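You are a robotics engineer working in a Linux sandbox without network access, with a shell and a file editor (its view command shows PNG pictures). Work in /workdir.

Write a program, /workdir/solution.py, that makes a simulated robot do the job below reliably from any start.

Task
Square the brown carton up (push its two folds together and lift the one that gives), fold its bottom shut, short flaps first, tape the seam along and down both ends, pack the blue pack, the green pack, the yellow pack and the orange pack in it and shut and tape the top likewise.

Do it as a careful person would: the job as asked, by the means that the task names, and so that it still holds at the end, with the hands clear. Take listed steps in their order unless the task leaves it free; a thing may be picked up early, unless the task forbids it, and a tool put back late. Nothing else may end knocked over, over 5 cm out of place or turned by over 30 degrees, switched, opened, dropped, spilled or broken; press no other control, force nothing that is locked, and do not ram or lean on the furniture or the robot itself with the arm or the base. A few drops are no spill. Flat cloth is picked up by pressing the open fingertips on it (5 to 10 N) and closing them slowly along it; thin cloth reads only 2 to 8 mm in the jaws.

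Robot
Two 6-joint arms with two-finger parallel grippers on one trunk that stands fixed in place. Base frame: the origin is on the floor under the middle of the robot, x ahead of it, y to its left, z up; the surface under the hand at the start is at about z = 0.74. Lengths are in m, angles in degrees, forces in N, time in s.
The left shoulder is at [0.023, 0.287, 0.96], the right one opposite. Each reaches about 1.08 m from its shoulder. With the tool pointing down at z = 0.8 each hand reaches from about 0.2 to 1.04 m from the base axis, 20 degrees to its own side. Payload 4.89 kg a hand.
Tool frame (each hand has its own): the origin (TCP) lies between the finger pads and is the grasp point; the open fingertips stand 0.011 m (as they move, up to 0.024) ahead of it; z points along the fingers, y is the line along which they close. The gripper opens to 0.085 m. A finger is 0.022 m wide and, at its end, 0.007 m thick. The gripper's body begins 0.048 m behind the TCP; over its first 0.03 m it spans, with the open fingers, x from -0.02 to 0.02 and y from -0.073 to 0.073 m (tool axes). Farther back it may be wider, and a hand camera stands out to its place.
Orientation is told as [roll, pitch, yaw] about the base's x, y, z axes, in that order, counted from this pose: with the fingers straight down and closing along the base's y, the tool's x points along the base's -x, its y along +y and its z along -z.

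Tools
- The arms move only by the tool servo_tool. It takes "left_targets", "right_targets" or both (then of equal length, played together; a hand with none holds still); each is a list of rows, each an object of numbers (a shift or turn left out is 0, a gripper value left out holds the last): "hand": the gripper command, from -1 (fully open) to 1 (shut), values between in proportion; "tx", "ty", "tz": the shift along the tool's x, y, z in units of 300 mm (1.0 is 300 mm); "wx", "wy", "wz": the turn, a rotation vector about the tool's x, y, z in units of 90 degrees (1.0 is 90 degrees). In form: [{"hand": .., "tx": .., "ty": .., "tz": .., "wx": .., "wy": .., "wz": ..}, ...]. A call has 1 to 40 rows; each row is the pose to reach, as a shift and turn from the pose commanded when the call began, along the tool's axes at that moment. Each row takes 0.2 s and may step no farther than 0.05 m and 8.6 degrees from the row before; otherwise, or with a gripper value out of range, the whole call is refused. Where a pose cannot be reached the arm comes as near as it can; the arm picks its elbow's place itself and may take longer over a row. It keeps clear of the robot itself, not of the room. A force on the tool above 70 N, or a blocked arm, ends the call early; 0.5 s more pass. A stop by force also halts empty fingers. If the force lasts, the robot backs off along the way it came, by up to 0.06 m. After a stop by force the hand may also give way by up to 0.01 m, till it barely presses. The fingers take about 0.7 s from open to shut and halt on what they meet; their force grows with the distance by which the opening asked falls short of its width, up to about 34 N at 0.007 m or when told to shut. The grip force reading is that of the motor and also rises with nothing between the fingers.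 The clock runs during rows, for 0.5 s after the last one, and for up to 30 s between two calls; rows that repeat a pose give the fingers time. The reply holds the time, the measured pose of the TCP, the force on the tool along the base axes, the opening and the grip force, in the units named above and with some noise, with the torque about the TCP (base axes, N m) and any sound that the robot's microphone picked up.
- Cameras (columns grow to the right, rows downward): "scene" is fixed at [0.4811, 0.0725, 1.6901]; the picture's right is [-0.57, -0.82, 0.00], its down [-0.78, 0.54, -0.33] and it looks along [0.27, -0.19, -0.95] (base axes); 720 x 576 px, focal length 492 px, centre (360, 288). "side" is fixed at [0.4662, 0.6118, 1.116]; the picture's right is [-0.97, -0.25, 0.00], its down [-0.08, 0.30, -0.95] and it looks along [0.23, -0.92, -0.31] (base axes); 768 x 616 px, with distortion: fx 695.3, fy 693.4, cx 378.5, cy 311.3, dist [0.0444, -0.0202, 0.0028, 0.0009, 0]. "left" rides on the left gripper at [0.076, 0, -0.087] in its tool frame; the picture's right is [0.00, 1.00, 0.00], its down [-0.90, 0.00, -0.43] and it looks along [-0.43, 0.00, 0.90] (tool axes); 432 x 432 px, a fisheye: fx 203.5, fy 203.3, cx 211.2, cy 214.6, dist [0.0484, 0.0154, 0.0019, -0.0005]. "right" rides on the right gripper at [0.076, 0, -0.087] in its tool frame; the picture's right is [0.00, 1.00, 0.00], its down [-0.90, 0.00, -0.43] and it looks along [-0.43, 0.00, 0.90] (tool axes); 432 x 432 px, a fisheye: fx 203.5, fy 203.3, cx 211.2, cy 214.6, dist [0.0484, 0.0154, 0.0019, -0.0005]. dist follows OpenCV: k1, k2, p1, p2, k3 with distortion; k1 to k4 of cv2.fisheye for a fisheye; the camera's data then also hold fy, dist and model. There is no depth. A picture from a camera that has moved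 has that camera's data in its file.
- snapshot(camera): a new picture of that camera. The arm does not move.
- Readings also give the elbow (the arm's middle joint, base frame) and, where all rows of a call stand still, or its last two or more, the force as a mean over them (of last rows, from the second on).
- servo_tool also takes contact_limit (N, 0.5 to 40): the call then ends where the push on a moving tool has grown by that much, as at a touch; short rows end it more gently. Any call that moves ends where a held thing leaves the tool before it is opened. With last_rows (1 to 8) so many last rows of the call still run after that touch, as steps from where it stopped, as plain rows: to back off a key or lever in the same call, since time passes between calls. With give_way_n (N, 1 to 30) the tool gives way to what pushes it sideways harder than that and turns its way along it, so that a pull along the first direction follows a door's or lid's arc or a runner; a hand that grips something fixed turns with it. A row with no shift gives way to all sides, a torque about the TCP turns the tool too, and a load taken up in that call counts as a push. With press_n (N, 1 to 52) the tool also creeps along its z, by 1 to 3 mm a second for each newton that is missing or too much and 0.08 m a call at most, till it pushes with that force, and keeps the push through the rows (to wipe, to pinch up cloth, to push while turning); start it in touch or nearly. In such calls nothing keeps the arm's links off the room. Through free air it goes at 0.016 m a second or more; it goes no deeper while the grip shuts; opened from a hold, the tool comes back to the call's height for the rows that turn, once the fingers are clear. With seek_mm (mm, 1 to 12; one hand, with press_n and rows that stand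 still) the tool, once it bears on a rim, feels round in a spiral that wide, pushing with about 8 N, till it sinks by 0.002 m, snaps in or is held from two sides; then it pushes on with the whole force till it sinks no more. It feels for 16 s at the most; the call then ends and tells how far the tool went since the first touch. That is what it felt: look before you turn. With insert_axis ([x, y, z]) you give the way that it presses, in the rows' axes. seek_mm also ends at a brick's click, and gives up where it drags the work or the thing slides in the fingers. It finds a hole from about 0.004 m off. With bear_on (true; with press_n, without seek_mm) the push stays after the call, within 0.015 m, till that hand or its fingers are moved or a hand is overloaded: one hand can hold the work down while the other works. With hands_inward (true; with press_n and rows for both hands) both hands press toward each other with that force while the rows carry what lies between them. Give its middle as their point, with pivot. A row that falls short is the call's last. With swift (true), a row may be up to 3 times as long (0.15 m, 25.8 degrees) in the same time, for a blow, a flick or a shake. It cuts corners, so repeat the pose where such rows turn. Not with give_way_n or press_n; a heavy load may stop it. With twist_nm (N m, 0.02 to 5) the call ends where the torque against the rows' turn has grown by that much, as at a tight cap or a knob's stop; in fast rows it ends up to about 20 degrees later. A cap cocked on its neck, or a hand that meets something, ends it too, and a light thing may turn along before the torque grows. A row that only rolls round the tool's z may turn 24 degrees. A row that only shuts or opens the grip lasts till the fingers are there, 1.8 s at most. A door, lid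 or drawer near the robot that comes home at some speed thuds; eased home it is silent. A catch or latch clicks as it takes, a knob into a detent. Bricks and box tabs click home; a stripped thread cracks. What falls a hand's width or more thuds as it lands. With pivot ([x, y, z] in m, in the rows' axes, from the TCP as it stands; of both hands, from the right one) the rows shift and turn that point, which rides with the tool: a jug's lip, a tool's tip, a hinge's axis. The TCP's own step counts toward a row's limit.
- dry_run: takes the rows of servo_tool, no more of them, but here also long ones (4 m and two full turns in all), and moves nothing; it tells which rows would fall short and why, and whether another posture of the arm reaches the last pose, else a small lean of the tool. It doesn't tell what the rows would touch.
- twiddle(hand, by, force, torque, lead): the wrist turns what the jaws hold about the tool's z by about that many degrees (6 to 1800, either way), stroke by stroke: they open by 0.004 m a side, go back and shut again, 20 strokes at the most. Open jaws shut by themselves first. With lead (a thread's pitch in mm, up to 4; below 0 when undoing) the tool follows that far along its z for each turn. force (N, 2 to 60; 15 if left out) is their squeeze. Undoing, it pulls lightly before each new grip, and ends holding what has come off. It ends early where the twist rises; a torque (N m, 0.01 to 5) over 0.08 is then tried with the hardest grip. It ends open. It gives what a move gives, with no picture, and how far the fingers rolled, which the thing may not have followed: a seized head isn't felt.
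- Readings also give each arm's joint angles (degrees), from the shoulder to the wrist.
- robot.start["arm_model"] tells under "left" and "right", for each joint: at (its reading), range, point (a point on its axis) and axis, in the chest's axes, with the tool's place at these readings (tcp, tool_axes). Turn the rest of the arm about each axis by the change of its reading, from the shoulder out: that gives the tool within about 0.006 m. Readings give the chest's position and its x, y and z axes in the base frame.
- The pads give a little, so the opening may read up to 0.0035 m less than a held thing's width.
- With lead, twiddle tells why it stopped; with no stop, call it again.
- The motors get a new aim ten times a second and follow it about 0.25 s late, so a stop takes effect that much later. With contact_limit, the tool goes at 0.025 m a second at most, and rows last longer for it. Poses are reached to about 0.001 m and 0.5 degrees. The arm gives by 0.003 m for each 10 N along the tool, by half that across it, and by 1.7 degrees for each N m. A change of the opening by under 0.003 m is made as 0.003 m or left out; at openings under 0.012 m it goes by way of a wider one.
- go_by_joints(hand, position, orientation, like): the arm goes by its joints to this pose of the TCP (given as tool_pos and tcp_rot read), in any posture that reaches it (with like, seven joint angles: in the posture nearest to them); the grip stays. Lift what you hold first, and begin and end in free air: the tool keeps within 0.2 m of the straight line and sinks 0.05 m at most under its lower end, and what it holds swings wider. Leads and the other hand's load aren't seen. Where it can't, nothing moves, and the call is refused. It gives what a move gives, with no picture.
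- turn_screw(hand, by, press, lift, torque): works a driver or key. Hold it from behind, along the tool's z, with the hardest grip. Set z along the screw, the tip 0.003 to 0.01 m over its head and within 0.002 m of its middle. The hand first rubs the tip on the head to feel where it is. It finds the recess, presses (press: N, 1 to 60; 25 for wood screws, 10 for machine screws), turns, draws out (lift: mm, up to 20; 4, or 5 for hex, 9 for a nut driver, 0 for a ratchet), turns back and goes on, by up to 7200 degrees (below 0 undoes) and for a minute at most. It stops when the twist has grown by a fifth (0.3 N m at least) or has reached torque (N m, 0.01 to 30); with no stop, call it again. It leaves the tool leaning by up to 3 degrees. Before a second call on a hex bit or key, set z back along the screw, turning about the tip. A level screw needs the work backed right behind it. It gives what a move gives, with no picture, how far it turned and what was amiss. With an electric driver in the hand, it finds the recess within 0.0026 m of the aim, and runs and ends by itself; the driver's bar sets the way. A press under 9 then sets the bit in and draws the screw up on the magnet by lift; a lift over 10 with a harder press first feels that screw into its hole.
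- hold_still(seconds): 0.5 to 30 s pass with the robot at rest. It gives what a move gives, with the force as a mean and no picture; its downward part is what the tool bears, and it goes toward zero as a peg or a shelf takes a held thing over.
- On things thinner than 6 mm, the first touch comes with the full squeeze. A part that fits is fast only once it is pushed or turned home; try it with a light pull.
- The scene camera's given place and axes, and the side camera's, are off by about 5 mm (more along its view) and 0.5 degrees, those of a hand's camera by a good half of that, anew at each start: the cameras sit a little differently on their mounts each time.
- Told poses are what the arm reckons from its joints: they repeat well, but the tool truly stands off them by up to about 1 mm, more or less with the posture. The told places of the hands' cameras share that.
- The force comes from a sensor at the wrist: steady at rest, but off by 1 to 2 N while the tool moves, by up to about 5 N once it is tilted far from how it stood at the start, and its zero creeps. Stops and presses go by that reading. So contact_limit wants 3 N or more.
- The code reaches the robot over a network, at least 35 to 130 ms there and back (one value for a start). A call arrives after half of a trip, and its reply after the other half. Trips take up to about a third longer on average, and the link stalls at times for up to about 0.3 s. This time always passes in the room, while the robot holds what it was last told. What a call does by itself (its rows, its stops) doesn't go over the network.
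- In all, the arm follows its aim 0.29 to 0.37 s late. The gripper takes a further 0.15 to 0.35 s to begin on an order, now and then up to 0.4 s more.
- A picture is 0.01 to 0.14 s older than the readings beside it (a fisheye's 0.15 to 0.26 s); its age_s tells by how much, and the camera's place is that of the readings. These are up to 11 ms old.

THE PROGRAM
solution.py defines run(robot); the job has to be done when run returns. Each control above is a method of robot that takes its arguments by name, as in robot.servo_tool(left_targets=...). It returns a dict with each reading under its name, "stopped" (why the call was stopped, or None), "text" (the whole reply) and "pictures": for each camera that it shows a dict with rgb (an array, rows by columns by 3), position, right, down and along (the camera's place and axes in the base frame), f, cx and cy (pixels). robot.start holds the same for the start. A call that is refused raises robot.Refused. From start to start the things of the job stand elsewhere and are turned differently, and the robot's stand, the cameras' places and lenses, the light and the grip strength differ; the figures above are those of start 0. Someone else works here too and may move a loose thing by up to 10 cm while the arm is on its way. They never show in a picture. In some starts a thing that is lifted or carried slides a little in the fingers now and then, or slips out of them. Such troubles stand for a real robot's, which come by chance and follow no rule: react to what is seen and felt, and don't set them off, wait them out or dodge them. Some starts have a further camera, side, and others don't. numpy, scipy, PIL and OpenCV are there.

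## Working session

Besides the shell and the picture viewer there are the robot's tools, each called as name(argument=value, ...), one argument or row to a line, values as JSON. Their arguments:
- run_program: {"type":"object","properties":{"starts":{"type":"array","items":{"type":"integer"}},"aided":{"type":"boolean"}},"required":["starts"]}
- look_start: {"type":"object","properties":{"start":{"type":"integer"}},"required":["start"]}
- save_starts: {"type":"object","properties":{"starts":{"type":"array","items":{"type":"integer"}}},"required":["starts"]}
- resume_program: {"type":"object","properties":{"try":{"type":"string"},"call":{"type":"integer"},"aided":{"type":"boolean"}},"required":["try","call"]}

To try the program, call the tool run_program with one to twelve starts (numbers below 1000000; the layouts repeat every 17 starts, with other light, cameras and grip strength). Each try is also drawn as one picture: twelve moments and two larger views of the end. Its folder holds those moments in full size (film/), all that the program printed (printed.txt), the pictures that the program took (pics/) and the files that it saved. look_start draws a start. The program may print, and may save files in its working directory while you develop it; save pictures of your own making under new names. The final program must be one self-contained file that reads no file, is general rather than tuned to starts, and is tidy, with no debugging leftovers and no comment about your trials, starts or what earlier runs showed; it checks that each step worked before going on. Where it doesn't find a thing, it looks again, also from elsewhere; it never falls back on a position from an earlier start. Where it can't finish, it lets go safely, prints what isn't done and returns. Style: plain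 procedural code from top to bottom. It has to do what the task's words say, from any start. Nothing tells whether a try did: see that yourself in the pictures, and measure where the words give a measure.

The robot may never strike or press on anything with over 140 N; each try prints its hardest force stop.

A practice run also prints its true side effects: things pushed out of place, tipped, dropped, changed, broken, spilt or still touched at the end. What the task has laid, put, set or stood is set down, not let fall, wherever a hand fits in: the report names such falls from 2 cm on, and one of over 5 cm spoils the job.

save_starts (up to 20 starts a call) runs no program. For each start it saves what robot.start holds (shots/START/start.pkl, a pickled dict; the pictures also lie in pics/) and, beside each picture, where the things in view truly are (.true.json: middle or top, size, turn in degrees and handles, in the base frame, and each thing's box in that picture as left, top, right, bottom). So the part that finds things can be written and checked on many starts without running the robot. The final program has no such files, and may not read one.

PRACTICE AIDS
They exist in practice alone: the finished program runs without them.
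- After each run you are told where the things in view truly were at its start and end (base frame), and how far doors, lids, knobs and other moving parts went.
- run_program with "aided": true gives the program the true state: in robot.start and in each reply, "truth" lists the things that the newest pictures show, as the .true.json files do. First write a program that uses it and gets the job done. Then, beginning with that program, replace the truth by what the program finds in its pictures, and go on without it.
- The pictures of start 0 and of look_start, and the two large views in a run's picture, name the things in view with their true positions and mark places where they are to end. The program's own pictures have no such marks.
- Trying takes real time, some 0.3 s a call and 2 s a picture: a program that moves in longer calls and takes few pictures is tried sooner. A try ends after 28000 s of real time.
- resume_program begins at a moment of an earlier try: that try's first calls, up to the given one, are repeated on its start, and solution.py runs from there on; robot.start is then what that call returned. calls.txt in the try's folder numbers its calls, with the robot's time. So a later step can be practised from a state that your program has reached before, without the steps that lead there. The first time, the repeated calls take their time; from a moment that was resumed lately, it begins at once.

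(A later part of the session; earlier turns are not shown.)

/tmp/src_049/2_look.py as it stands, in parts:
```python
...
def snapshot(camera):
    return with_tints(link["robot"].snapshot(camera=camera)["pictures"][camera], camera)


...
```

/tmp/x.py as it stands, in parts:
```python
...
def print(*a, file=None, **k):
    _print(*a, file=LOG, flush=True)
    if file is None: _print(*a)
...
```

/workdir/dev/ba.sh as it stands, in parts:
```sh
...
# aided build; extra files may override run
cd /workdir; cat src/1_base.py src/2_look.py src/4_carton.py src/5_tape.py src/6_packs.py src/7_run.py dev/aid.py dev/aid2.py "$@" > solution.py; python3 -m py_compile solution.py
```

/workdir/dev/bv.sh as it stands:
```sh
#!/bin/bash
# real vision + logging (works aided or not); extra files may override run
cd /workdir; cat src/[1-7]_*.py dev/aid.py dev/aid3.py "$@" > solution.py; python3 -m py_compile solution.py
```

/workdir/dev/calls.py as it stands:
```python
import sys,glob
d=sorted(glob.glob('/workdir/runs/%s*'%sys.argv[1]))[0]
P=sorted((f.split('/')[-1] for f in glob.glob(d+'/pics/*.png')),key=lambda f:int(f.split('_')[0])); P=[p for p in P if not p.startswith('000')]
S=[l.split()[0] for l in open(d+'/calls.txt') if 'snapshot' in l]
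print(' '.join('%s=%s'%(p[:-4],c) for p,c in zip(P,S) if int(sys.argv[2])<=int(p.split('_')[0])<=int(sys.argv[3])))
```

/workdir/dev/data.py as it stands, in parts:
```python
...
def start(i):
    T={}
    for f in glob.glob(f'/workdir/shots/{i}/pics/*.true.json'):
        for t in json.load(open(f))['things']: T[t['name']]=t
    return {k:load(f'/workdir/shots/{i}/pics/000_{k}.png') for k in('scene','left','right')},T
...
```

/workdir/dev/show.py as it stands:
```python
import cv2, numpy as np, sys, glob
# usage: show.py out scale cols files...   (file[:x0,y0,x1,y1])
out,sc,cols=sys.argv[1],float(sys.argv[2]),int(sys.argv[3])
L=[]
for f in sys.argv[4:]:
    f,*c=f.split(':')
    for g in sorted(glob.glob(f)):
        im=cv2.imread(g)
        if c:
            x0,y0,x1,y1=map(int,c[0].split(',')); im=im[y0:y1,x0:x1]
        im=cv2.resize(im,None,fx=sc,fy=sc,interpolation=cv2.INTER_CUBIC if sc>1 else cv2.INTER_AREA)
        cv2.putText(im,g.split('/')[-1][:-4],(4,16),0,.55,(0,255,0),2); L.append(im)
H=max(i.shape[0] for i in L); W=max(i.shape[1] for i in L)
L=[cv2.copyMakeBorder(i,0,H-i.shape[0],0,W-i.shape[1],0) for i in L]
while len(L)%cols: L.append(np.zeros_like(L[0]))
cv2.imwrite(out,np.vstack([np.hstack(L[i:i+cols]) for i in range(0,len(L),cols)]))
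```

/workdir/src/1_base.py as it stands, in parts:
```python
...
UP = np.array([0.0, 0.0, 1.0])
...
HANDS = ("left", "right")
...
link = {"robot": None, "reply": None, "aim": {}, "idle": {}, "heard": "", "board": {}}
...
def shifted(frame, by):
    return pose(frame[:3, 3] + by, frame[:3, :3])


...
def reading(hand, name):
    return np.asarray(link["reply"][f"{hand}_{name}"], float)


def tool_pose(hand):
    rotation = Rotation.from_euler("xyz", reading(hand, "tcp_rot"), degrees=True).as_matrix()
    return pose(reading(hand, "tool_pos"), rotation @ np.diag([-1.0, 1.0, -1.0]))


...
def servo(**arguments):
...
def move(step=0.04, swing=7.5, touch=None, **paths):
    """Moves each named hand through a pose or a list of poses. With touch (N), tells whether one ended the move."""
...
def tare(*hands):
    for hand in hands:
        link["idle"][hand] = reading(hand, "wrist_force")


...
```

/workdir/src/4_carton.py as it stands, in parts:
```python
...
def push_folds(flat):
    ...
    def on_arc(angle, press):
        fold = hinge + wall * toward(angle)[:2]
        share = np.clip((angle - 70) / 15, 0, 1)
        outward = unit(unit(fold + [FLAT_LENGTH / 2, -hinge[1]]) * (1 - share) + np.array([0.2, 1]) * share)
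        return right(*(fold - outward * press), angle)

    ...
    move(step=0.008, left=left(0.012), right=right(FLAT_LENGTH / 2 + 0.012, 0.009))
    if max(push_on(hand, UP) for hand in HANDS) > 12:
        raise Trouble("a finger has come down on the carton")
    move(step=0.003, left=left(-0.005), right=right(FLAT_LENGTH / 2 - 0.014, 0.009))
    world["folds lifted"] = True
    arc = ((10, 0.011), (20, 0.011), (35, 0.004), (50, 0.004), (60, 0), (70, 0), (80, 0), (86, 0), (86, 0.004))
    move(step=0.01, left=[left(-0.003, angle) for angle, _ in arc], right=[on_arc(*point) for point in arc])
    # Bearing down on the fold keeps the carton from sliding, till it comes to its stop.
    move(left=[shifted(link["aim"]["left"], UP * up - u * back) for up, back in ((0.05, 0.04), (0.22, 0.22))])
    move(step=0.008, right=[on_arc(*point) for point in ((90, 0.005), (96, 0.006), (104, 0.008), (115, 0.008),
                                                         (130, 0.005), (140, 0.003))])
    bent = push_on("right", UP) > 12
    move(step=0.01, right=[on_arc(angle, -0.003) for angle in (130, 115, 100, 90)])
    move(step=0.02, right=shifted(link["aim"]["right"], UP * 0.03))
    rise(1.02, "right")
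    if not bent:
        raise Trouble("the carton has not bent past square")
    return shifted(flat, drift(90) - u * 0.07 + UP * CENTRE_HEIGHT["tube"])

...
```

```bash
cd /workdir && python3 - <<'E'
p='src/4_carton.py'
s=open(p).read()
old='''    move(left=[shifted(link["aim"]["left"], UP * up - u * back) for up, back in ((0.05, 0.04), (0.22, 0.22))])
    move(step=0.008, right=[on_arc(*point) for point in ((90, 0.005), (96, 0.006), (104, 0.008), (115, 0.008),
'''
new='''    move(left=[shifted(link["aim"]["left"], UP * up - u * back) for up, back in ((0.05, 0.04), (0.22, 0.22))],
         right=[on_arc(86, 0.005), on_arc(86, 0.007)])
    move(step=0.008, right=[on_arc(*point) for point in ((90, 0.006), (96, 0.006), (104, 0.008), (115, 0.008),
'''
assert old in s
open(p,'w').write(s.replace(old,new))
E
python3 dev/calls.py 059_start129 0 200 | tr ' ' '\n' | awk -F= '{printf "%s=%s ", $1,$2} END{print ""}'; sed -n 95,190p runs/059_start129/calls.txt | awk '{printf "%s:%s%s ", $1,$2,($4=="snapshot"?"S":"")} END{print ""}'
```

```text
004_right=3 006_right=5 008_right=7 011_right=9 016_left=12 018_left=14 022_right=17 039_right=30 057_right=43 071_right=52 072_right=53 083_right=62 122_right=96 125_right=98 131_right=104 137_right=109 144_right=115 147_right=118 150_right=120 152_right=122 154_right=124 160_right=130 162_right=132 173_right=141 183_right=150 
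95:222.8 96:222.8S 97:226.1 98:226.2S 99:228.2 100:230.9 101:232.9 102:236.0 103:237.9 104:238.0S 105:239.6 106:242.0 107:243.3 108:246.1 109:246.1S 110:248.1 111:250.6 112:252.5 113:255.7 114:257.6 115:257.6S 116:259.3 117:261.5 118:261.5S 119:267.3 120:267.3S 121:269.3 122:269.4S 123:270.7 124:270.8S 125:272.8 126:273.8 127:274.7 128:275.6 129:276.6 130:276.6S 131:278.1 132:278.1S 133:283.9 134:284.9 135:285.8 136:287.1 137:288.6 138:294.0 139:297.1 140:302.3 141:302.4S 142:305.2 143:307.7 144:309.4 145:311.9 146:313.3 147:314.4 148:318.4 149:322.8 150:322.8S 151:324.9 152:330.8 153:331.9 154:337.2 155:338.1 156:339.0 157:339.9 158:340.9 159:342.8 160:344.9 161:350.5 162:351.4 163:352.3 164:353.2 165:355.0 166:356.7 167:358.2 168:360.8 169:361.7 170:362.6 171:363.5 172:365.2 173:366.2 174:367.1 175:370.6 176:370.6S 177:373.7 178:373.7S 179:375.8 180:378.5 181:380.4 182:383.6 183:385.7 184:385.7S 185:387.3 186:389.6 187:389.6S 188:395.0 189:395.0S 190:397.0 
```

```bash
cd /workdir && cat > dev/x6.py <<'E'

def run(robot):
    link.update(robot=robot, reply=robot.start)
    print(robot.start["text"][-600:])
    servo(left_targets=[{"tx": 0.}]*3, right_targets=[{"tx": 0.}]*3)
    for h in HANDS: link["aim"][h] = tool_pose(h)
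    print([(tool_pose(h).round(4), reading(h, "wrist_force")) for h in HANDS])
    for cam in ("right", "scene"):
        r = robot.snapshot(camera=cam)
        for t in r["truth"]:
            if "gun" in t["name"] or t["name"] == "brown carton" or "bottom flap" in t["name"]: print(cam, {k: v for k, v in t.items() if k != "box"})
    tare("right")
    for k in range(4):
        move(right=shifted(link["aim"]["right"], -UP * 0.002)); print(reading("right", "wrist_force"))
    for k in range(4):
        move(right=shifted(link["aim"]["right"], UP * 0.006)); print(reading("right", "wrist_force"))
E
bash dev/bv.sh dev/x6.py
```

```text
(no output)
```

resume_program(
  try="059_start129",
  call=135,
  aided=true,
)

```text
start 129: the program ran to its end; ended at 295 s after 11 calls; force stops 0; side effects: pk carton back bottom is still touched; pk carton front bottom is still touched; pk gun is still touched; picture: runs/064_start129/film.png
truly, at the start (base frame, m): brown carton middle [0.827, -0.314, 0.742], turned -66.0 degrees; blue pack middle [0.8, -0.103, 0.757], turned -9.0 degrees; brown carton inside top [0.788, -0.331, 0.818], turned -66.0 degrees; green pack middle [0.933, -0.106, 0.755], turned -156.0 degrees; yellow pack middle [0.885, 0.009, 0.753], turned 160.0 degrees; orange pack middle [0.776, -0.011, 0.754], turned 52.0 degrees; brown carton left bottom flap middle [0.739, -0.32, 0.748], turned to 0.0 degrees (shut 90.0, open 0.0); brown carton front bottom flap middle [0.748, -0.349, 0.742], turned to 0.0 degrees (shut 90.0, open 0.0); brown carton left wall middle [0.814, -0.286, 0.748], turned to 2.0 degrees (shut 90.0, open 0.0); brown carton back bottom flap middle [0.808, -0.486, 0.751], turned to 0.0 degrees (shut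 90.0, open 0.0); brown carton right bottom flap middle [0.824, -0.512, 0.744], turned to -0.0 degrees (shut 90.0, open 0.0)
truly, at the end (base frame, m): brown carton middle [0.756, -0.358, 0.864], turned -43.0 degrees; blue pack middle [0.8, -0.103, 0.757], turned -9.0 degrees; brown carton inside top [0.808, -0.302, 0.906], turned -43.0 degrees; green pack middle [0.933, -0.106, 0.755], turned -156.0 degrees; yellow pack middle [0.885, 0.009, 0.753], turned 160.0 degrees; orange pack middle [0.776, -0.011, 0.754], turned 52.0 degrees; brown carton left bottom flap middle [0.758, -0.255, 0.909], turned to 89.5 degrees (shut 90.0, open 0.0); brown carton left wall middle [0.731, -0.229, 0.864], turned to 89.6 degrees (shut 90.0, open 0.0); red tape gun middle [0.88, -0.375, 1.083], turned -45.0 degrees; brown carton front bottom flap middle [0.782, -0.33, 0.914], turned to 86.8 degrees (shut 90.0, open 0.0); brown carton back bottom flap middle [0.835, -0.274, 0.914], turned to 86.9 degrees (shut 90.0, open 0.0); brown carton back wall middle [0.862, -0.247, 0.864], turned to 90.4 degrees (shut 90.0, open 0.0); brown carton right bottom flap middle [0.859, -0.349, 0.909], turned to 89.5 degrees (shut 90.0, open 0.0); brown carton left top flap middle [0.731, -0.229, 0.781], turned to 0.0 degrees (shut 90.0, open 0.0); brown carton front top flap middle [0.757, -0.357, 0.778], turned to 1.9 degrees (shut 90.0, open 0.0); brown carton back top flap middle [0.861, -0.247, 0.778], turned to 1.3 degrees (shut 90.0, open 0.0)
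truly, parts that move: brown carton left bottom flap turns from 90 (shut) to 0 (open) degrees: 0 at the start, 0 to 93.3 on the way, 89.5 at the end; brown carton front bottom flap turns from 90 (shut) to 0 (open) degrees: 0 at the start, 0 to 90.3 on the way, 86.8 at the end; brown carton left wall turns from 90 (shut) to 0 (open) degrees: 2 at the start, 2 to 135.1 on the way, 89.6 at the end; brown carton back bottom flap turns from 90 (shut) to 0 (open) degrees: 0 at the start, 0 to 90.5 on the way, 86.9 at the end; brown carton right bottom flap turns from 90 (shut) to 0 (open) degrees: -0 at the start, -0 to 93.8 on the way, 89.5 at the end; brown carton left top flap turns from 90 (shut) to 0 (open) degrees: 0 at the start, 0 to 0 on the way, 0 at the end; brown carton front top flap turns from 90 (shut) to 0 (open) degrees: 0 at the start, -0.3 to 6.7 on the way, 1.9 at the end; brown carton back wall turns from 90 (shut) to 0 (open) degrees: 178 at the start, 45 to 178 on the way, 90.4 at the end
9, -0.256, 0.909], 'handles': [[0.797, -0.259, 0.909]], 'moves': 'turns', 'axis': [0.69, 0.72, 0.0], 'pivot': [0.731, -0.229, 0.908], 'now': 89.5, 'shut_open': [90.0, 0.0]}
right {'name': 'red tape gun', 'centre': [0.882, -0.378, 1.072], 'size': [0.307, 0.125, 0.058], 'yaw': -45.0, 'tilt': 90, 'foot_top_z': [0.906, 1.237], 'handles': [[0.845, -0.341, 1.151]]}
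right {'name': 'brown carton front bottom flap', 'centre': [0.782, -0.331, 0.916], 'handles': [[0.777, -0.286, 0.917]], 'moves': 'turns', 'axis': [-0.73, 0.69, -0.01], 'pivot': [0.756, -0.358, 0.913], 'now': 86.4, 'shut_open': [90.0, 0.0]}
right {'name': 'brown carton back bottom flap', 'centre': [0.836, -0.275, 0.915], 'handles': [[0.84, -0.32, 0.917]], 'moves': 'turns', 'axis': [0.73, -0.69, 0.01], 'pivot': [0.862, -0.247, 0.913], 'now': 86.9, 'shut_open': [90.0, 0.0]}
right {'name': 'brown carton right bottom flap', 'centre': [0.859, -0.35, 0.911], 'handles': [[0.821, -0.347, 0.91]], 'moves': 'turns', 'axis': [-0.69, -0.72, 0.0], 'pivot': [0.886, -0.376, 0.911], 'now': 89.5, 'shut_open': [90.0, 0.0]}
scene {'name': 'brown carton', 'centre': [0.756, -0.359, 0.865], 'size': [0.21, 0.096, 0.004], 'yaw': -43.0, 'tilt': 90, 'foot_top_z': [0.815, 0.914]}
scene {'name': 'brown carton left bottom flap', 'centre': [0.759, -0.256, 0.909], 'handles': [[0.797, -0.259, 0.909]], 'moves': 'turns', 'axis': [0.69, 0.72, 0.0], 'pivot': [0.731, -0.229, 0.908], 'now': 89.5, 'shut_open': [90.0, 0.0]}
scene {'name': 'red tape gun', 'centre': [0.882, -0.378, 1.072], 'size': [0.307, 0.125, 0.058], 'yaw': -45.0, 'tilt': 90, 'foot_top_z': [0.906, 1.237], 'handles': [[0.845, -0.341, 1.151]]}
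scene {'name': 'brown carton front bottom flap', 'centre': [0.782, -0.331, 0.916], 'handles': [[0.777, -0.286, 0.917]], 'moves': 'turns', 'axis': [-0.73, 0.69, -0.01], 'pivot': [0.756, -0.358, 0.913], 'now': 86.4, 'shut_open': [90.0, 0.0]}
scene {'name': 'brown carton back bottom flap', 'centre': [0.836, -0.275, 0.915], 'handles': [[0.84, -0.32, 0.917]], 'moves': 'turns', 'axis': [0.73, -0.69, 0.01], 'pivot': [0.862, -0.247, 0.913], 'now': 86.9, 'shut_open': [90.0, 0.0]}
scene {'name': 'brown carton right bottom flap', 'centre': [0.859, -0.35, 0.911], 'handles': [[0.821, -0.347, 0.91]], 'moves': 'turns', 'axis': [-0.69, -0.72, 0.0], 'pivot': [0.886, -0.376, 0.911], 'now': 89.5, 'shut_open': [90.0, 0.0]}
[ 7.9 -3.6 -0.3]
[ 7.2 -3.6  0.6]
[ 6.5 -3.2  4.2]
[ 6.3 -3.2  5.8]
[ 7.2 -3.5 -1.5]
[ 6.2 -3.5 -4. ]
[ 4.1 -1.6 -2. ]
[ 3.   0.2 -5. ]
```

```bash
cd /workdir && head -c 1500 runs/064_start129/printed.txt; ls runs/064_start129/pics; python3 dev/show.py /tmp/a.png 1.3 3 runs/064_start129/pics/*right.png runs/064_start129/pics/*scene.png runs/059_start129/pics/162_right.png
```

```text
 0.05
left_gripper_force: 1.1
left_joint angles: [34.3, 54.7, 0.0, 54.2, 144.2, 83.8, -8.6]
left_elbow: [0.342, 0.219, 1.206]
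right_tool_pos: [0.8503, -0.3506, 1.1264]
right_tcp_rot: [29.9, 40.3, -114.7]
right_wrist_force: [7.1, -3.5, -0.7]
right_moment: [-0.73, -0.45, 0.08]
right_finger_gap: 0.022
right_gripper_force: 35.7
right_joint angles: [-12.7, 23.1, 0.0, 86.6, 152.1, 63.6, 123.6]
right_elbow: [0.2239, -0.4498, 1.3511]
right joints allow a turn about the tool's z of: [50.0, -300.0]
chest position: [-0.0002, -0.0001, 0.9601]
chest axes: [[1.0, 0.0, 0.0], [0.0, 1.0, 0.0], [0.0, 0.0, 1.0]]
[(array([[-0.5745,  0.7066,  0.4131,  0.7443],
       [ 0.5725,  0.7076, -0.4141, -0.2418],
       [-0.585 , -0.0014, -0.8111,  0.9405],
       [ 0.    ,  0.    ,  0.    ,  1.    ]]), array([ 1.1, -0.8,  5.9])), (array([[ 0.3187,  0.6529,  0.6872,  0.8503],
       [ 0.6929, -0.6552,  0.3011, -0.3506],
       [ 0.6468,  0.3802, -0.6612,  1.1263],
       [ 0.    ,  0.    ,  0.    ,  1.    ]]), array([ 7.2, -3.6, -1.1]))]
right {'name': 'brown carton', 'centre': [0.756, -0.359, 0.865], 'size': [0.21, 0.096, 0.004], 'yaw': -43.0, 'tilt': 90, 'foot_top_z': [0.815, 0.914]}
right {'name': 'brown carton left bottom flap', 'centre': [0.759, -0.256, 0.909], 'handles': [[0.797, -0.259, 0.909]], 'moves': 'turns', 'axis': [0.69, 0.72, 0.0], 'pivot': [0.731, -0.229, 0.908], 'now': 89.5, 'shut_open': [90.0, 0.0]}
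right {'name': 'red tape gun', 'centre': [0.882, -0.378, 1.072], 'size': [0.307, 0.125, 0169_right.json
169_right.png
170_scene.json
170_scene.png
```

View /tmp/a.png

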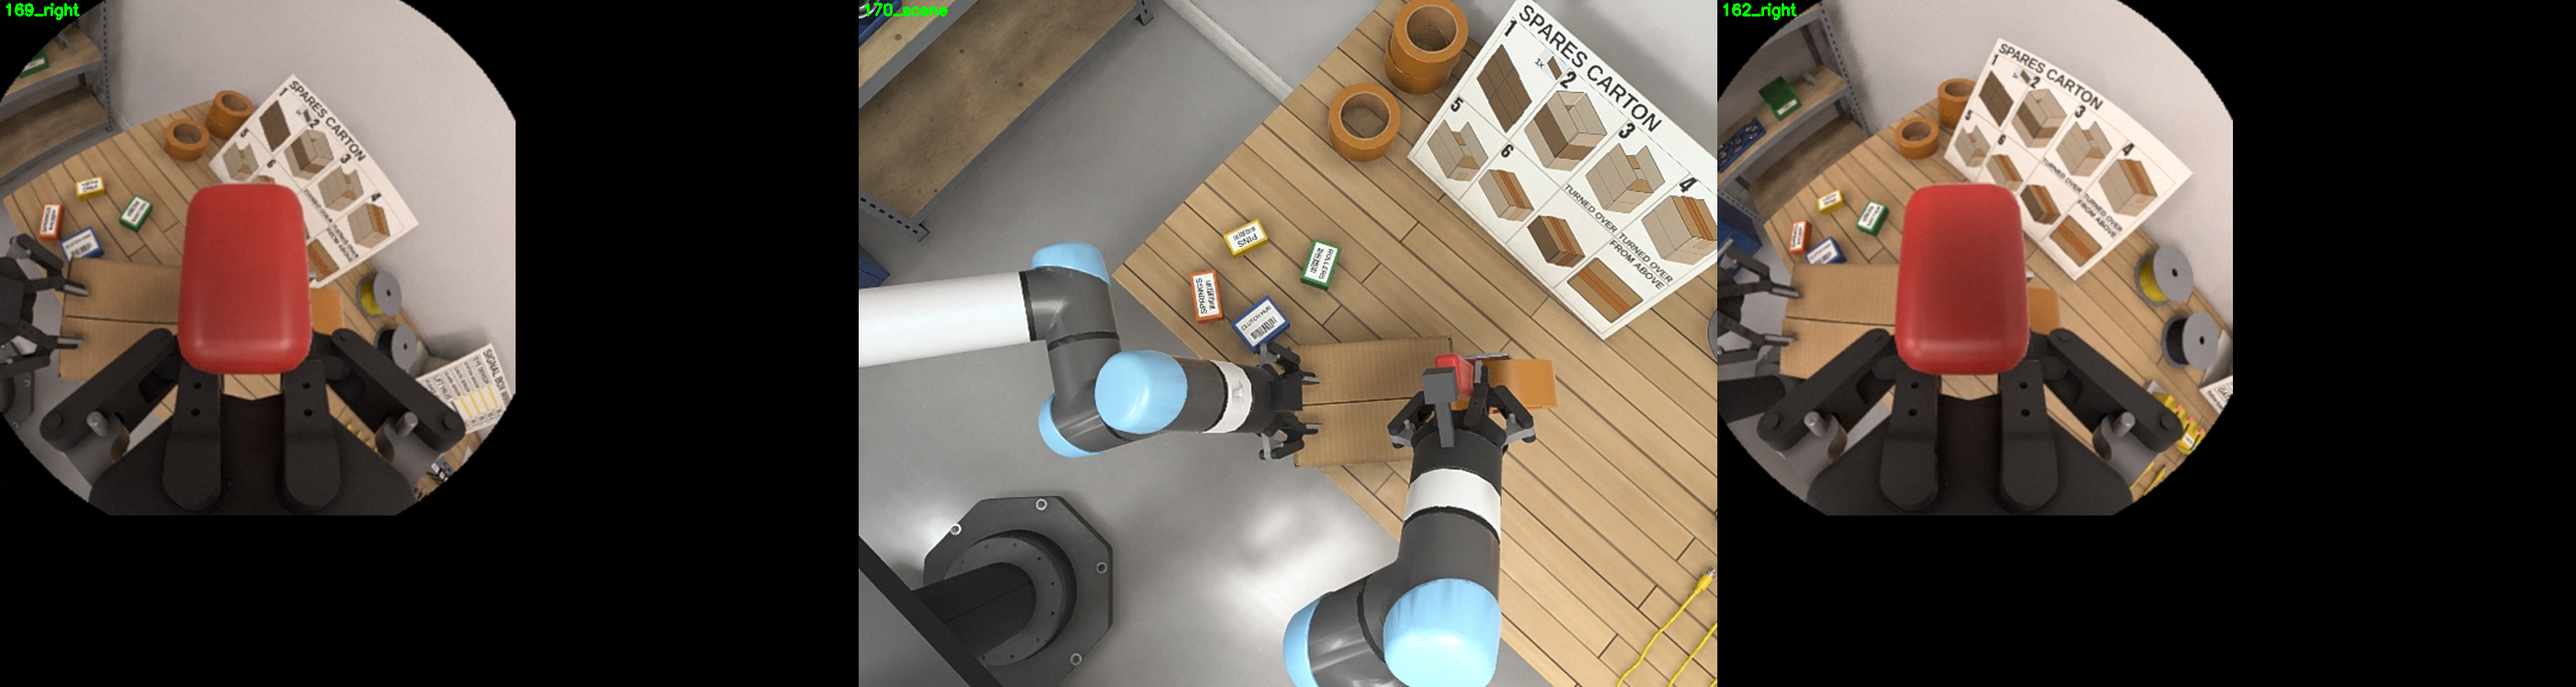

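```bash
cd /workdir && cat dev/top.py; for r in runs/058_start* runs/057_start112; do echo == $r; grep -n "lay_strip" $r/moves.txt | awk 'NR<=16' | cut -c1-220; done | head -90
```

```text
import glob,re,sys,numpy as np
al=np.array([.707,-.707,0])
for d in sorted(sum((glob.glob('/workdir/runs/%s*'%a) for a in sys.argv[1:]),[])):
    M=[]
    for l in open(d+'/moves.txt'):
        m=re.match(r'(\d+) t(\d+) (.*?) \| l (\[.*?\]) F(\[.*?\]) g(\S+) r (\[.*?\]) F(\[.*?\]) g(\S+)(.*)',l)
        if m: M.append((m[3],np.array(eval(m[4])),np.array(eval(m[5])),np.array(eval(m[7])),np.array(eval(m[8])),m[10]))
    starts=[i for i,m in enumerate(M) if m[0].startswith('travel') and 'lay_strip' in m[0]]
    for i in starts:
        F0,P0=M[i+2][4],M[i+2][3]; o=[]; j=i+3; top=False
        while j<len(M) and 'lay_strip' in M[j][0] or 'hold_beside' in M[j][0]:
            s=M[j]; j+=1
            if 'hold_beside' in s[0]: continue
            snd='r'*s[5].count('rip')+'S'*s[5].count('snap')
            if 'stroke' in s[0] and (s[3]-P0)@al<-.08: top=True
            if not top: o.append('%.0f/%.1f%s'%(-(s[3]-P0)@al*1000,(s[4]-F0)@al,snd))
            elif 'stroke' in s[0]: o.append('|%.1f%s'%((s[4]-F0)[2],snd))
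            elif s[0].startswith('roll'): break
        print(d[-9:],' '.join(o))
== runs/058_start109
125:112 t252 travel:328 lay_strip:1244 shut_and_tape:1516 | l [0.7451, -0.083, 0.9358] F[0.2, 0.1, 15.3] g0.0507 r [0.9547, -0.2875, 1.1723] F[-0.2, 1.6, -4.3] g0.0218 
127:114 t254 roll:1213 lay_strip:1245 shut_and_tape:1516 | l [0.7451, -0.083, 0.9358] F[0.3, 0.0, 15.1] g0.0507 r [0.9403, -0.2731, 1.0792] F[-0.2, 1.7, -3.4] g0.0218 
129:116 t256 roll:1213 lay_strip:1246 shut_and_tape:1516 | l [0.7451, -0.083, 0.9358] F[0.4, -0.2, 15.2] g0.0507 r [0.937, -0.27, 1.0789] F[0.0, 1.3, -4.2] g0.0218 
131:118 t258 roll:1213 lay_strip:1248 shut_and_tape:1516 | l [0.7451, -0.083, 0.9358] F[-0.1, -0.5, 14.9] g0.0507 r [0.9223, -0.2553, 1.0785] F[1.6, 0.6, -3.7] g0.0218 
132:119 t259 bear:370 lay_strip:1249 shut_and_tape:1516 | l [0.7449, -0.0829, 0.9358] F[-0.3, 0.5, 15.2] g0.0507 r [0.92, -0.2532, 1.0784] F[2.1, -0.9, -3.9] g0.0218 
133:120 t260 bear:370 lay_strip:1249 shut_and_tape:1516 | l [0.7447, -0.0827, 0.9358] F[-1.5, 1.5, 15.2] g0.0507 r [0.9171, -0.2515, 1.079] F[3.5, -2.1, -3.2] g0.0218  heard: rip
134:121 t261 bear:370 lay_strip:1249 shut_and_tape:1516 | l [0.7446, -0.0826, 0.9358] F[-1.9, 1.6, 15.3] g0.0507 r [0.9156, -0.2505, 1.079] F[3.8, -2.6, -3.2] g0.0218 
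135:122 t262 bear:370 lay_strip:1249 shut_and_tape:1516 | l [0.7442, -0.0822, 0.9358] F[-2.9, 2.6, 15.8] g0.0511 r [0.9144, -0.2492, 1.0791] F[4.8, -3.0, -4.3] g0.0218 
137:124 t263 roll:1213 lay_strip:1250 shut_and_tape:1516 | l [0.7441, -0.0821, 0.9358] F[-3.4, 2.9, 15.5] g0.0511 r [0.9143, -0.2492, 1.0867] F[4.4, -2.6, -5.4] g0.0218  heard: rip
139:126 t269 roll:1213 stroke:1218 lay_strip:1253 | l [0.7451, -0.0828, 0.9357] F[0.5, -0.2, 15.3] g0.0507 r [0.8543, -0.1905, 1.1325] F[-0.2, 1.0, -1.2] g0.0218  heard: rip, rip
140:127 t270 bear:370 lay_strip:1258 shut_and_tape:1516 | l [0.745, -0.0829, 0.9358] F[0.8, -0.6, 14.8] g0.0507 r [0.8531, -0.1898, 1.1322] F[-0.9, 1.6, 3.4] g0.0218 
142:129 t272 roll:1213 stroke:1218 lay_strip:1259 | l [0.745, -0.0829, 0.9357] F[0.5, -0.6, 15.0] g0.0507 r [0.833, -0.1698, 1.1316] F[0.3, 0.9, 3.7] g0.0218  heard: rip
144:131 t275 roll:1213 stroke:1218 lay_strip:1259 | l [0.745, -0.0829, 0.9357] F[0.6, -0.5, 15.3] g0.0507 r [0.8062, -0.1439, 1.1303] F[0.2, 0.9, 3.8] g0.0218  heard: rip
146:133 t277 roll:1213 stroke:1218 lay_strip:1259 | l [0.745, -0.0829, 0.9357] F[0.7, -0.4, 14.7] g0.0507 r [0.7748, -0.1136, 1.126] F[-0.1, 0.7, 3.5] g0.0218  heard: rip, rip
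147:134 t279 hold_beside:1233 lay_strip:1257 shut_and_tape:1516 | l [0.7376, -0.0752, 0.9482] F[0.8, -1.3, -1.3] g0.0496 r [0.775, -0.1133, 1.1264] F[-0.4, 1.6, -1.5] g0.0218 stopped in row 4 (left hand): the held thing 
148:135 t281 hold_beside:1233 lay_strip:1257 shut_and_tape:1516 | l [0.7309, -0.069, 0.9655] F[0.1, -1.5, -0.6] g0.0496 r [0.7751, -0.1137, 1.1266] F[-0.7, 1.7, -2.3] g0.0218 
== runs/058_start112
153:140 t287 travel:328 lay_strip:1244 shut_and_tape:1516 | l [0.7389, -0.2384, 0.9371] F[0.2, 1.5, 16.2] g0.0505 r [0.9341, -0.4409, 1.1709] F[0.3, 0.3, -6.0] g0.0221 
155:142 t289 roll:1213 lay_strip:1245 shut_and_tape:1516 | l [0.739, -0.2384, 0.9371] F[0.0, 1.8, 16.1] g0.0505 r [0.9209, -0.4265, 1.0735] F[0.2, 0.3, -5.0] g0.0221 
157:144 t291 roll:1213 lay_strip:1246 shut_and_tape:1516 | l [0.739, -0.2384, 0.9371] F[0.2, 1.7, 16.3] g0.0505 r [0.9173, -0.4226, 1.0728] F[0.2, 0.5, -5.4] g0.0221 
159:146 t293 roll:1213 lay_strip:1248 shut_and_tape:1516 | l [0.7384, -0.2379, 0.9371] F[-1.9, 3.3, 16.4] g0.0508 r [0.9035, -0.4105, 1.0742] F[5.1, -4.5, -5.2] g0.0221 
161:148 t295 roll:1213 lay_strip:1250 shut_and_tape:1516 | l [0.7382, -0.238, 0.9373] F[-2.6, 4.3, 16.6] g0.0508 r [0.9039, -0.41, 1.0819] F[4.1, -4.3, -6.5] g0.0221  heard: rip
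163:150 t300 roll:1213 stroke:1218 lay_strip:1253 | l [0.7393, -0.2386, 0.9373] F[1.6, 1.1, 15.6] g0.0505 r [0.8461, -0.3516, 1.1303] F[2.6, -2.0, 1.5] g0.0221  heard: rip, rip, rip
165:152 t303 roll:1213 stroke:1218 lay_strip:1259 | l [0.7392, -0.2387, 0.9373] F[1.2, 1.0, 15.7] g0.0505 r [0.8248, -0.3305, 1.1313] F[2.1, -0.4, 4.6] g0.0221  heard: rip
166:153 t304 bear:370 lay_strip:1258 shut_and_tape:1516 | l [0.7392, -0.2387, 0.9373] F[1.0, 1.2, 16.2] g0.0505 r [0.8248, -0.3304, 1.1315] F[1.9, -0.4, 2.8] g0.0221 
168:155 t306 roll:1213 stroke:1218 lay_strip:1259 | l [0.7392, -0.2386, 0.9373] F[1.0, 1.1, 15.6] g0.0505 r [0.7993, -0.3042, 1.1299] F[1.7, -0.5, 2.0] g0.0221  heard: rip
170:157 t310 roll:1213 stroke:1218 lay_strip:1259 | l [0.7392, -0.2386, 0.9373] F[0.8, 1.2, 15.6] g0.0505 r [0.7687, -0.2735, 1.1256] F[1.8, -0.1, 0.6] g0.0221  heard: rip
171:158 t311 hold_beside:1233 lay_strip:1257 shut_and_tape:1516 | l [0.7254, -0.2241, 0.9684] F[1.2, 1.0, -0.5] g0.0495 r [0.769, -0.2735, 1.1258] F[1.5, -0.3, 0.8] g0.0221 
172:159 t313 grip:305 hold_beside:1234 lay_strip:1257 | l [0.7251, -0.2243, 0.9677] F[1.7, 1.2, -0.2] g0.0000 r [0.769, -0.2735, 1.1258] F[1.0, 0.0, 1.3] g0.0221 
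173:160 t315 hold_beside:1235 lay_strip:1257 shut_and_tape:1516 | l [0.8103, -0.2122, 0.9517] F[0.8, 0.4, 0.4] g0.0000 r [0.7687, -0.2734, 1.1257] F[1.5, 0.2, 1.2] g0.0221 
174:161 t316 hold_beside:1237 lay_strip:1257 shut_and_tape:1516 | l [0.8098, -0.2122, 0.9396] F[1.3, 0.4, 0.7] g0.0000 r [0.7686, -0.2734, 1.1257] F[1.7, 0.2, 1.0] g0.0221 
175:162 t317 bear:370 hold_beside:1238 lay_strip:1257 | l [0.8097, -0.2118, 0.9385] F[0.9, 0.1, 4.9] g0.0000 r [0.7685, -0.2734, 1.1257] F[2.1, -0.1, 0.8] g0.0221 
176:163 t318 bear:370 hold_beside:1238 lay_strip:1257 | l [0.8098, -0.2117, 0.9378] F[0.7, 0.2, 9.0] g0.0000 r [0.7684, -0.2734, 1.1257] F[2.0, 0.0, 0.6] g0.0221 
== runs/058_start115
135:116 t257 travel:328 lay_strip:1244 shut_and_tape:1516 | l [0.6366, -0.0349, 0.9361] F[-1.5, 0.5, 17.1] g0.0511 r [0.8414, -0.2444, 1.1713] F[2.0, -3.6, -0.6] g0.0218 
137:118 t259 roll:1213 lay_strip:1245 shut_and_tape:1516 | l [0.6366, -0.0349, 0.9361] F[-1.0, 0.5, 16.9] g0.0511 r [0.8265, -0.2298, 1.077] F[1.3, -3.9, -0.4] g0.0218 
139:120 t261 roll:1213 lay_strip:1246 shut_and_tape:1516 | l [0.6366, -0.0349, 0.9361] F[-1.1, 0.5, 16.8] g0.0511 r [0.8242, -0.2261, 1.0771] F[1.3, -3.6, -0.3] g0.0218 
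141:122 t263 roll:1213 lay_strip:1248 shut_and_tape:1516 | l [0.6366, -0.0349, 0.9361] F[-1.0, 0.4, 16.7] g0.0511 r [0.8089, -0.2122, 1.0775] F[2.9, -5.0, -0.9] g0.0218 
142:123 t264 bear:370 lay_strip:1249 shut_and_tape:1516 | l [0.6366, -0.0349, 0.9361] F[-1.5, 0.7, 16.9] g0.0511 r [0.8068, -0.209, 1.077] F[4.5, -7.0, 0.1] g0.0218  heard: rip
143:124 t265 bear:370 lay_strip:1249 shut_and_tape:1516 | l [0.6364, -0.0348, 0.9361] F[-1.5, 1.0, 16.7] g0.0511 r [0.8054, -0.208, 1.078] F[5.4, -7.8, 0.0] g0.0218 
145:126 t266 roll:1213 lay_strip:1250 shut_and_tape:1516 | l [0.6362, -0.0345, 0.9361] F[-2.8, 2.2, 17.5] g0.0511 r [0.8046, -0.2073, 1.0849] F[5.4, -7.3, -1.4] g0.0218  heard: rip
147:128 t273 roll:1213 stroke:1218 lay_strip:1253 | l [0.6366, -0.0349, 0.9361] F[-0.7, 0.1, 16.7] g0.0511 r [0.7476, -0.1479, 1.1302] F[1.2, -5.3, 3.9] g0.0218  heard: rip, rip
148:129 t274 bear:370 lay_strip:1258 shut_and_tape:1516 | l [0.6366, -0.035, 0.9361] F[-0.3, 0.1, 16.8] g0.0511 r [0.7466, -0.1481, 1.13] F[0.9, -4.6, 8.3] g0.0218 
149:130 t274 bear:370 lay_strip:1258 shut_and_tape:1516 | l [0.6366, -0.035, 0.9361] F[-0.4, 0.1, 16.4] g0.0511 r [0.7474, -0.148, 1.1301] F[1.2, -4.9, 7.2] g0.0218 
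151:132 t277 roll:1213 stroke:1218 lay_strip:1259 | l [0.6366, -0.035, 0.9361] F[-0.8, 0.1, 16.5] g0.0511 r [0.7272, -0.1272, 1.1299] F[2.1, -6.0, 7.2] g0.0218  heard: rip
153:134 t279 roll:1213 stroke:1218 lay_strip:1259 | l [0.6365, -0.035, 0.9361] F[-0.6, 0.3, 16.6] g0.0511 r [0.7011, -0.1006, 1.128] F[2.5, -5.4, 7.9] g0.0218  heard: rip
155:136 t282 roll:1213 stroke:1218 lay_strip:1259 | l [0.6365, -0.035, 0.9361] F[-0.7, 0.5, 16.2] g0.0511 r [0.6707, -0.0695, 1.1244] F[2.1, -5.3, 5.2] g0.0218  heard: rip
156:137 t284 hold_beside:1233 lay_strip:1257 shut_and_tape:1516 | l [0.6276, -0.0257, 0.9521] F[-0.8, -0.7, 0.2] g0.0500 r [0.6707, -0.0693, 1.1244] F[1.9, -4.9, 2.2] g0.0218 stopped in row 4 (left hand): the held thing 
157:138 t286 hold_beside:1233 lay_strip:1257 shut_and_tape:1516 | l [0.6237, -0.0205, 0.9664] F[-0.5, -0.7, -1.1] g0.0500 r [0.6711, -0.0694, 1.1245] F[2.1, -5.2, -0.3] g0.0218 
158:139 t287 grip:305 hold_beside:1234 lay_strip:1257 | l [0.6235, -0.0202, 0.9664] F[-0.5, -0.7, -0.2] g0.0000 r [0.6711, -0.0694, 1.1246] F[2.2, -5.2, 0.0] g0.0218 
== runs/058_start24
142:117 t276 travel:328 lay_strip:1244 shut_and_tape:1516 | l [0.7402, -0.0718, 0.9361] F[-1.1, 1.6, 18.8] g0.0512 r [0.9377, -0.2813, 1.1712] F[-0.3, 3.2, -4.7] g0.0220 
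144:119 t279 roll:1213 lay_strip:1245 shut_and_tape:1516 | l [0.7402, -0.0718, 0.9361] F[-0.9, 1.1, 18.6] g0.0512 r [0.9232, -0.2673, 1.0783] F[-0.4, 3.2, -4.5] g0.0220 
146:121 t280 roll:1213 lay_strip:1246 shut_and_tape:1516 | l [0.7402, -0.0718, 0.9361] F[-1.2, 1.5, 18.7] g0.0512 r [0.92, -0.2641, 1.0778] F[-0.6, 2.6, -4.3] g0.0220 
148:123 t282 roll:1213 lay_strip:1248 shut_and_tape:1516 | l [0.7402, -0.0718, 0.9361] F[-0.7, 1.7, 18.8] g0.0512 r [0.9057, -0.2503, 1.0782] F[0.9, 1.2, -4.8] g0.0220 
149:124 t283 bear:370 lay_strip:1249 shut_and_tape:1516 | l [0.7401, -0.0718, 0.9361] F[-1.6, 2.2, 19.1] g0.0512 r [0.9038, -0.2479, 1.0777] F[2.6, 0.3, -4.6] g0.0220  heard: rip
150:125 t284 bear:370 lay_strip:1249 shut_and_tape:1516 | l [0.74, -0.0717, 0.936] F[-2.2, 2.5, 19.2] g0.0516 r [0.9011, -0.2457, 1.0785] F[4.4, -1.5, -4.6] g0.0220 
152:127 t285 roll:1213 lay_strip:1250 shut_and_tape:1516 | l [0.7398, -0.0715, 0.936] F[-2.9, 3.0, 19.3] g0.0516 r [0.9009, -0.2456, 1.0857] F[3.4, -1.8, -5.8] g0.0220 
154:129 t291 roll:1213 stroke:1218 lay_strip:1253 | l [0.7403, -0.0718, 0.9361] F[-0.7, 1.2, 19.0] g0.0512 r [0.8405, -0.1865, 1.1335] F[0.3, 2.2, 2.2] g0.0220  heard: rip, rip, rip
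155:130 t292 bear:370 lay_strip:1258 shut_and_tape:1516 | l [0.7403, -0.0718, 0.9361] F[-0.4, 1.2, 18.6] g0.0512 r [0.8404, -0.1866, 1.1334] F[-0.1, 2.4, 3.3] g0.0220 
157:132 t294 roll:1213 stroke:1218 lay_strip:1259 | l [0.7402, -0.0719, 0.9361] F[-0.1, 0.9, 18.4] g0.0512 r [0.819, -0.1658, 1.1334] F[0.6, 2.3, 4.4] g0.0220  heard: rip
158:133 t295 bear:370 lay_strip:1258 shut_and_tape:1516 | l [0.7402, -0.0719, 0.9361] F[-0.4, 1.3, 18.6] g0.0512 r [0.819, -0.1658, 1.1335] F[0.3, 2.1, 4.5] g0.0220 
159:134 t296 bear:370 lay_strip:1258 shut_and_tape:1516 | l [0.7402, -0.0719, 0.9361] F[-0.6, 1.3, 18.5] g0.0512 r [0.8197, -0.1657, 1.1338] F[0.1, 1.8, 3.1] g0.0220 
161:136 t299 roll:1213 stroke:1218 lay_strip:1259 | l [0.7402, -0.0719, 0.9361] F[-0.5, 1.2, 18.6] g0.0512 r [0.7933, -0.1402, 1.1318] F[-0.1, 2.3, 4.0] g0.0220  heard: rip
163:138 t302 roll:1213 stroke:1218 lay_strip:1259 | l [0.7402, -0.0719, 0.9361] F[-0.9, 0.9, 18.6] g0.0512 r [0.7625, -0.1096, 1.1278] F[-0.2, 1.7, 1.9] g0.0220  heard: rip
164:139 t303 hold_beside:1233 lay_strip:1257 shut_and_tape:1516 | l [0.7321, -0.0648, 0.9474] F[0.8, 0.2, 0.4] g0.0491 r [0.7626, -0.1094, 1.1282] F[-0.9, 2.0, -1.4] g0.0220 stopped in row 4 (left hand): the held thing l
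165:140 t306 hold_beside:1233 lay_strip:1257 shut_and_tape:1516 | l [0.7239, -0.0563, 0.9684] F[0.8, 0.1, 0.4] g0.0491 r [0.7626, -0.1096, 1.1285] F[-1.1, 2.3, -2.5] g0.0220 
== runs/057_start112
```

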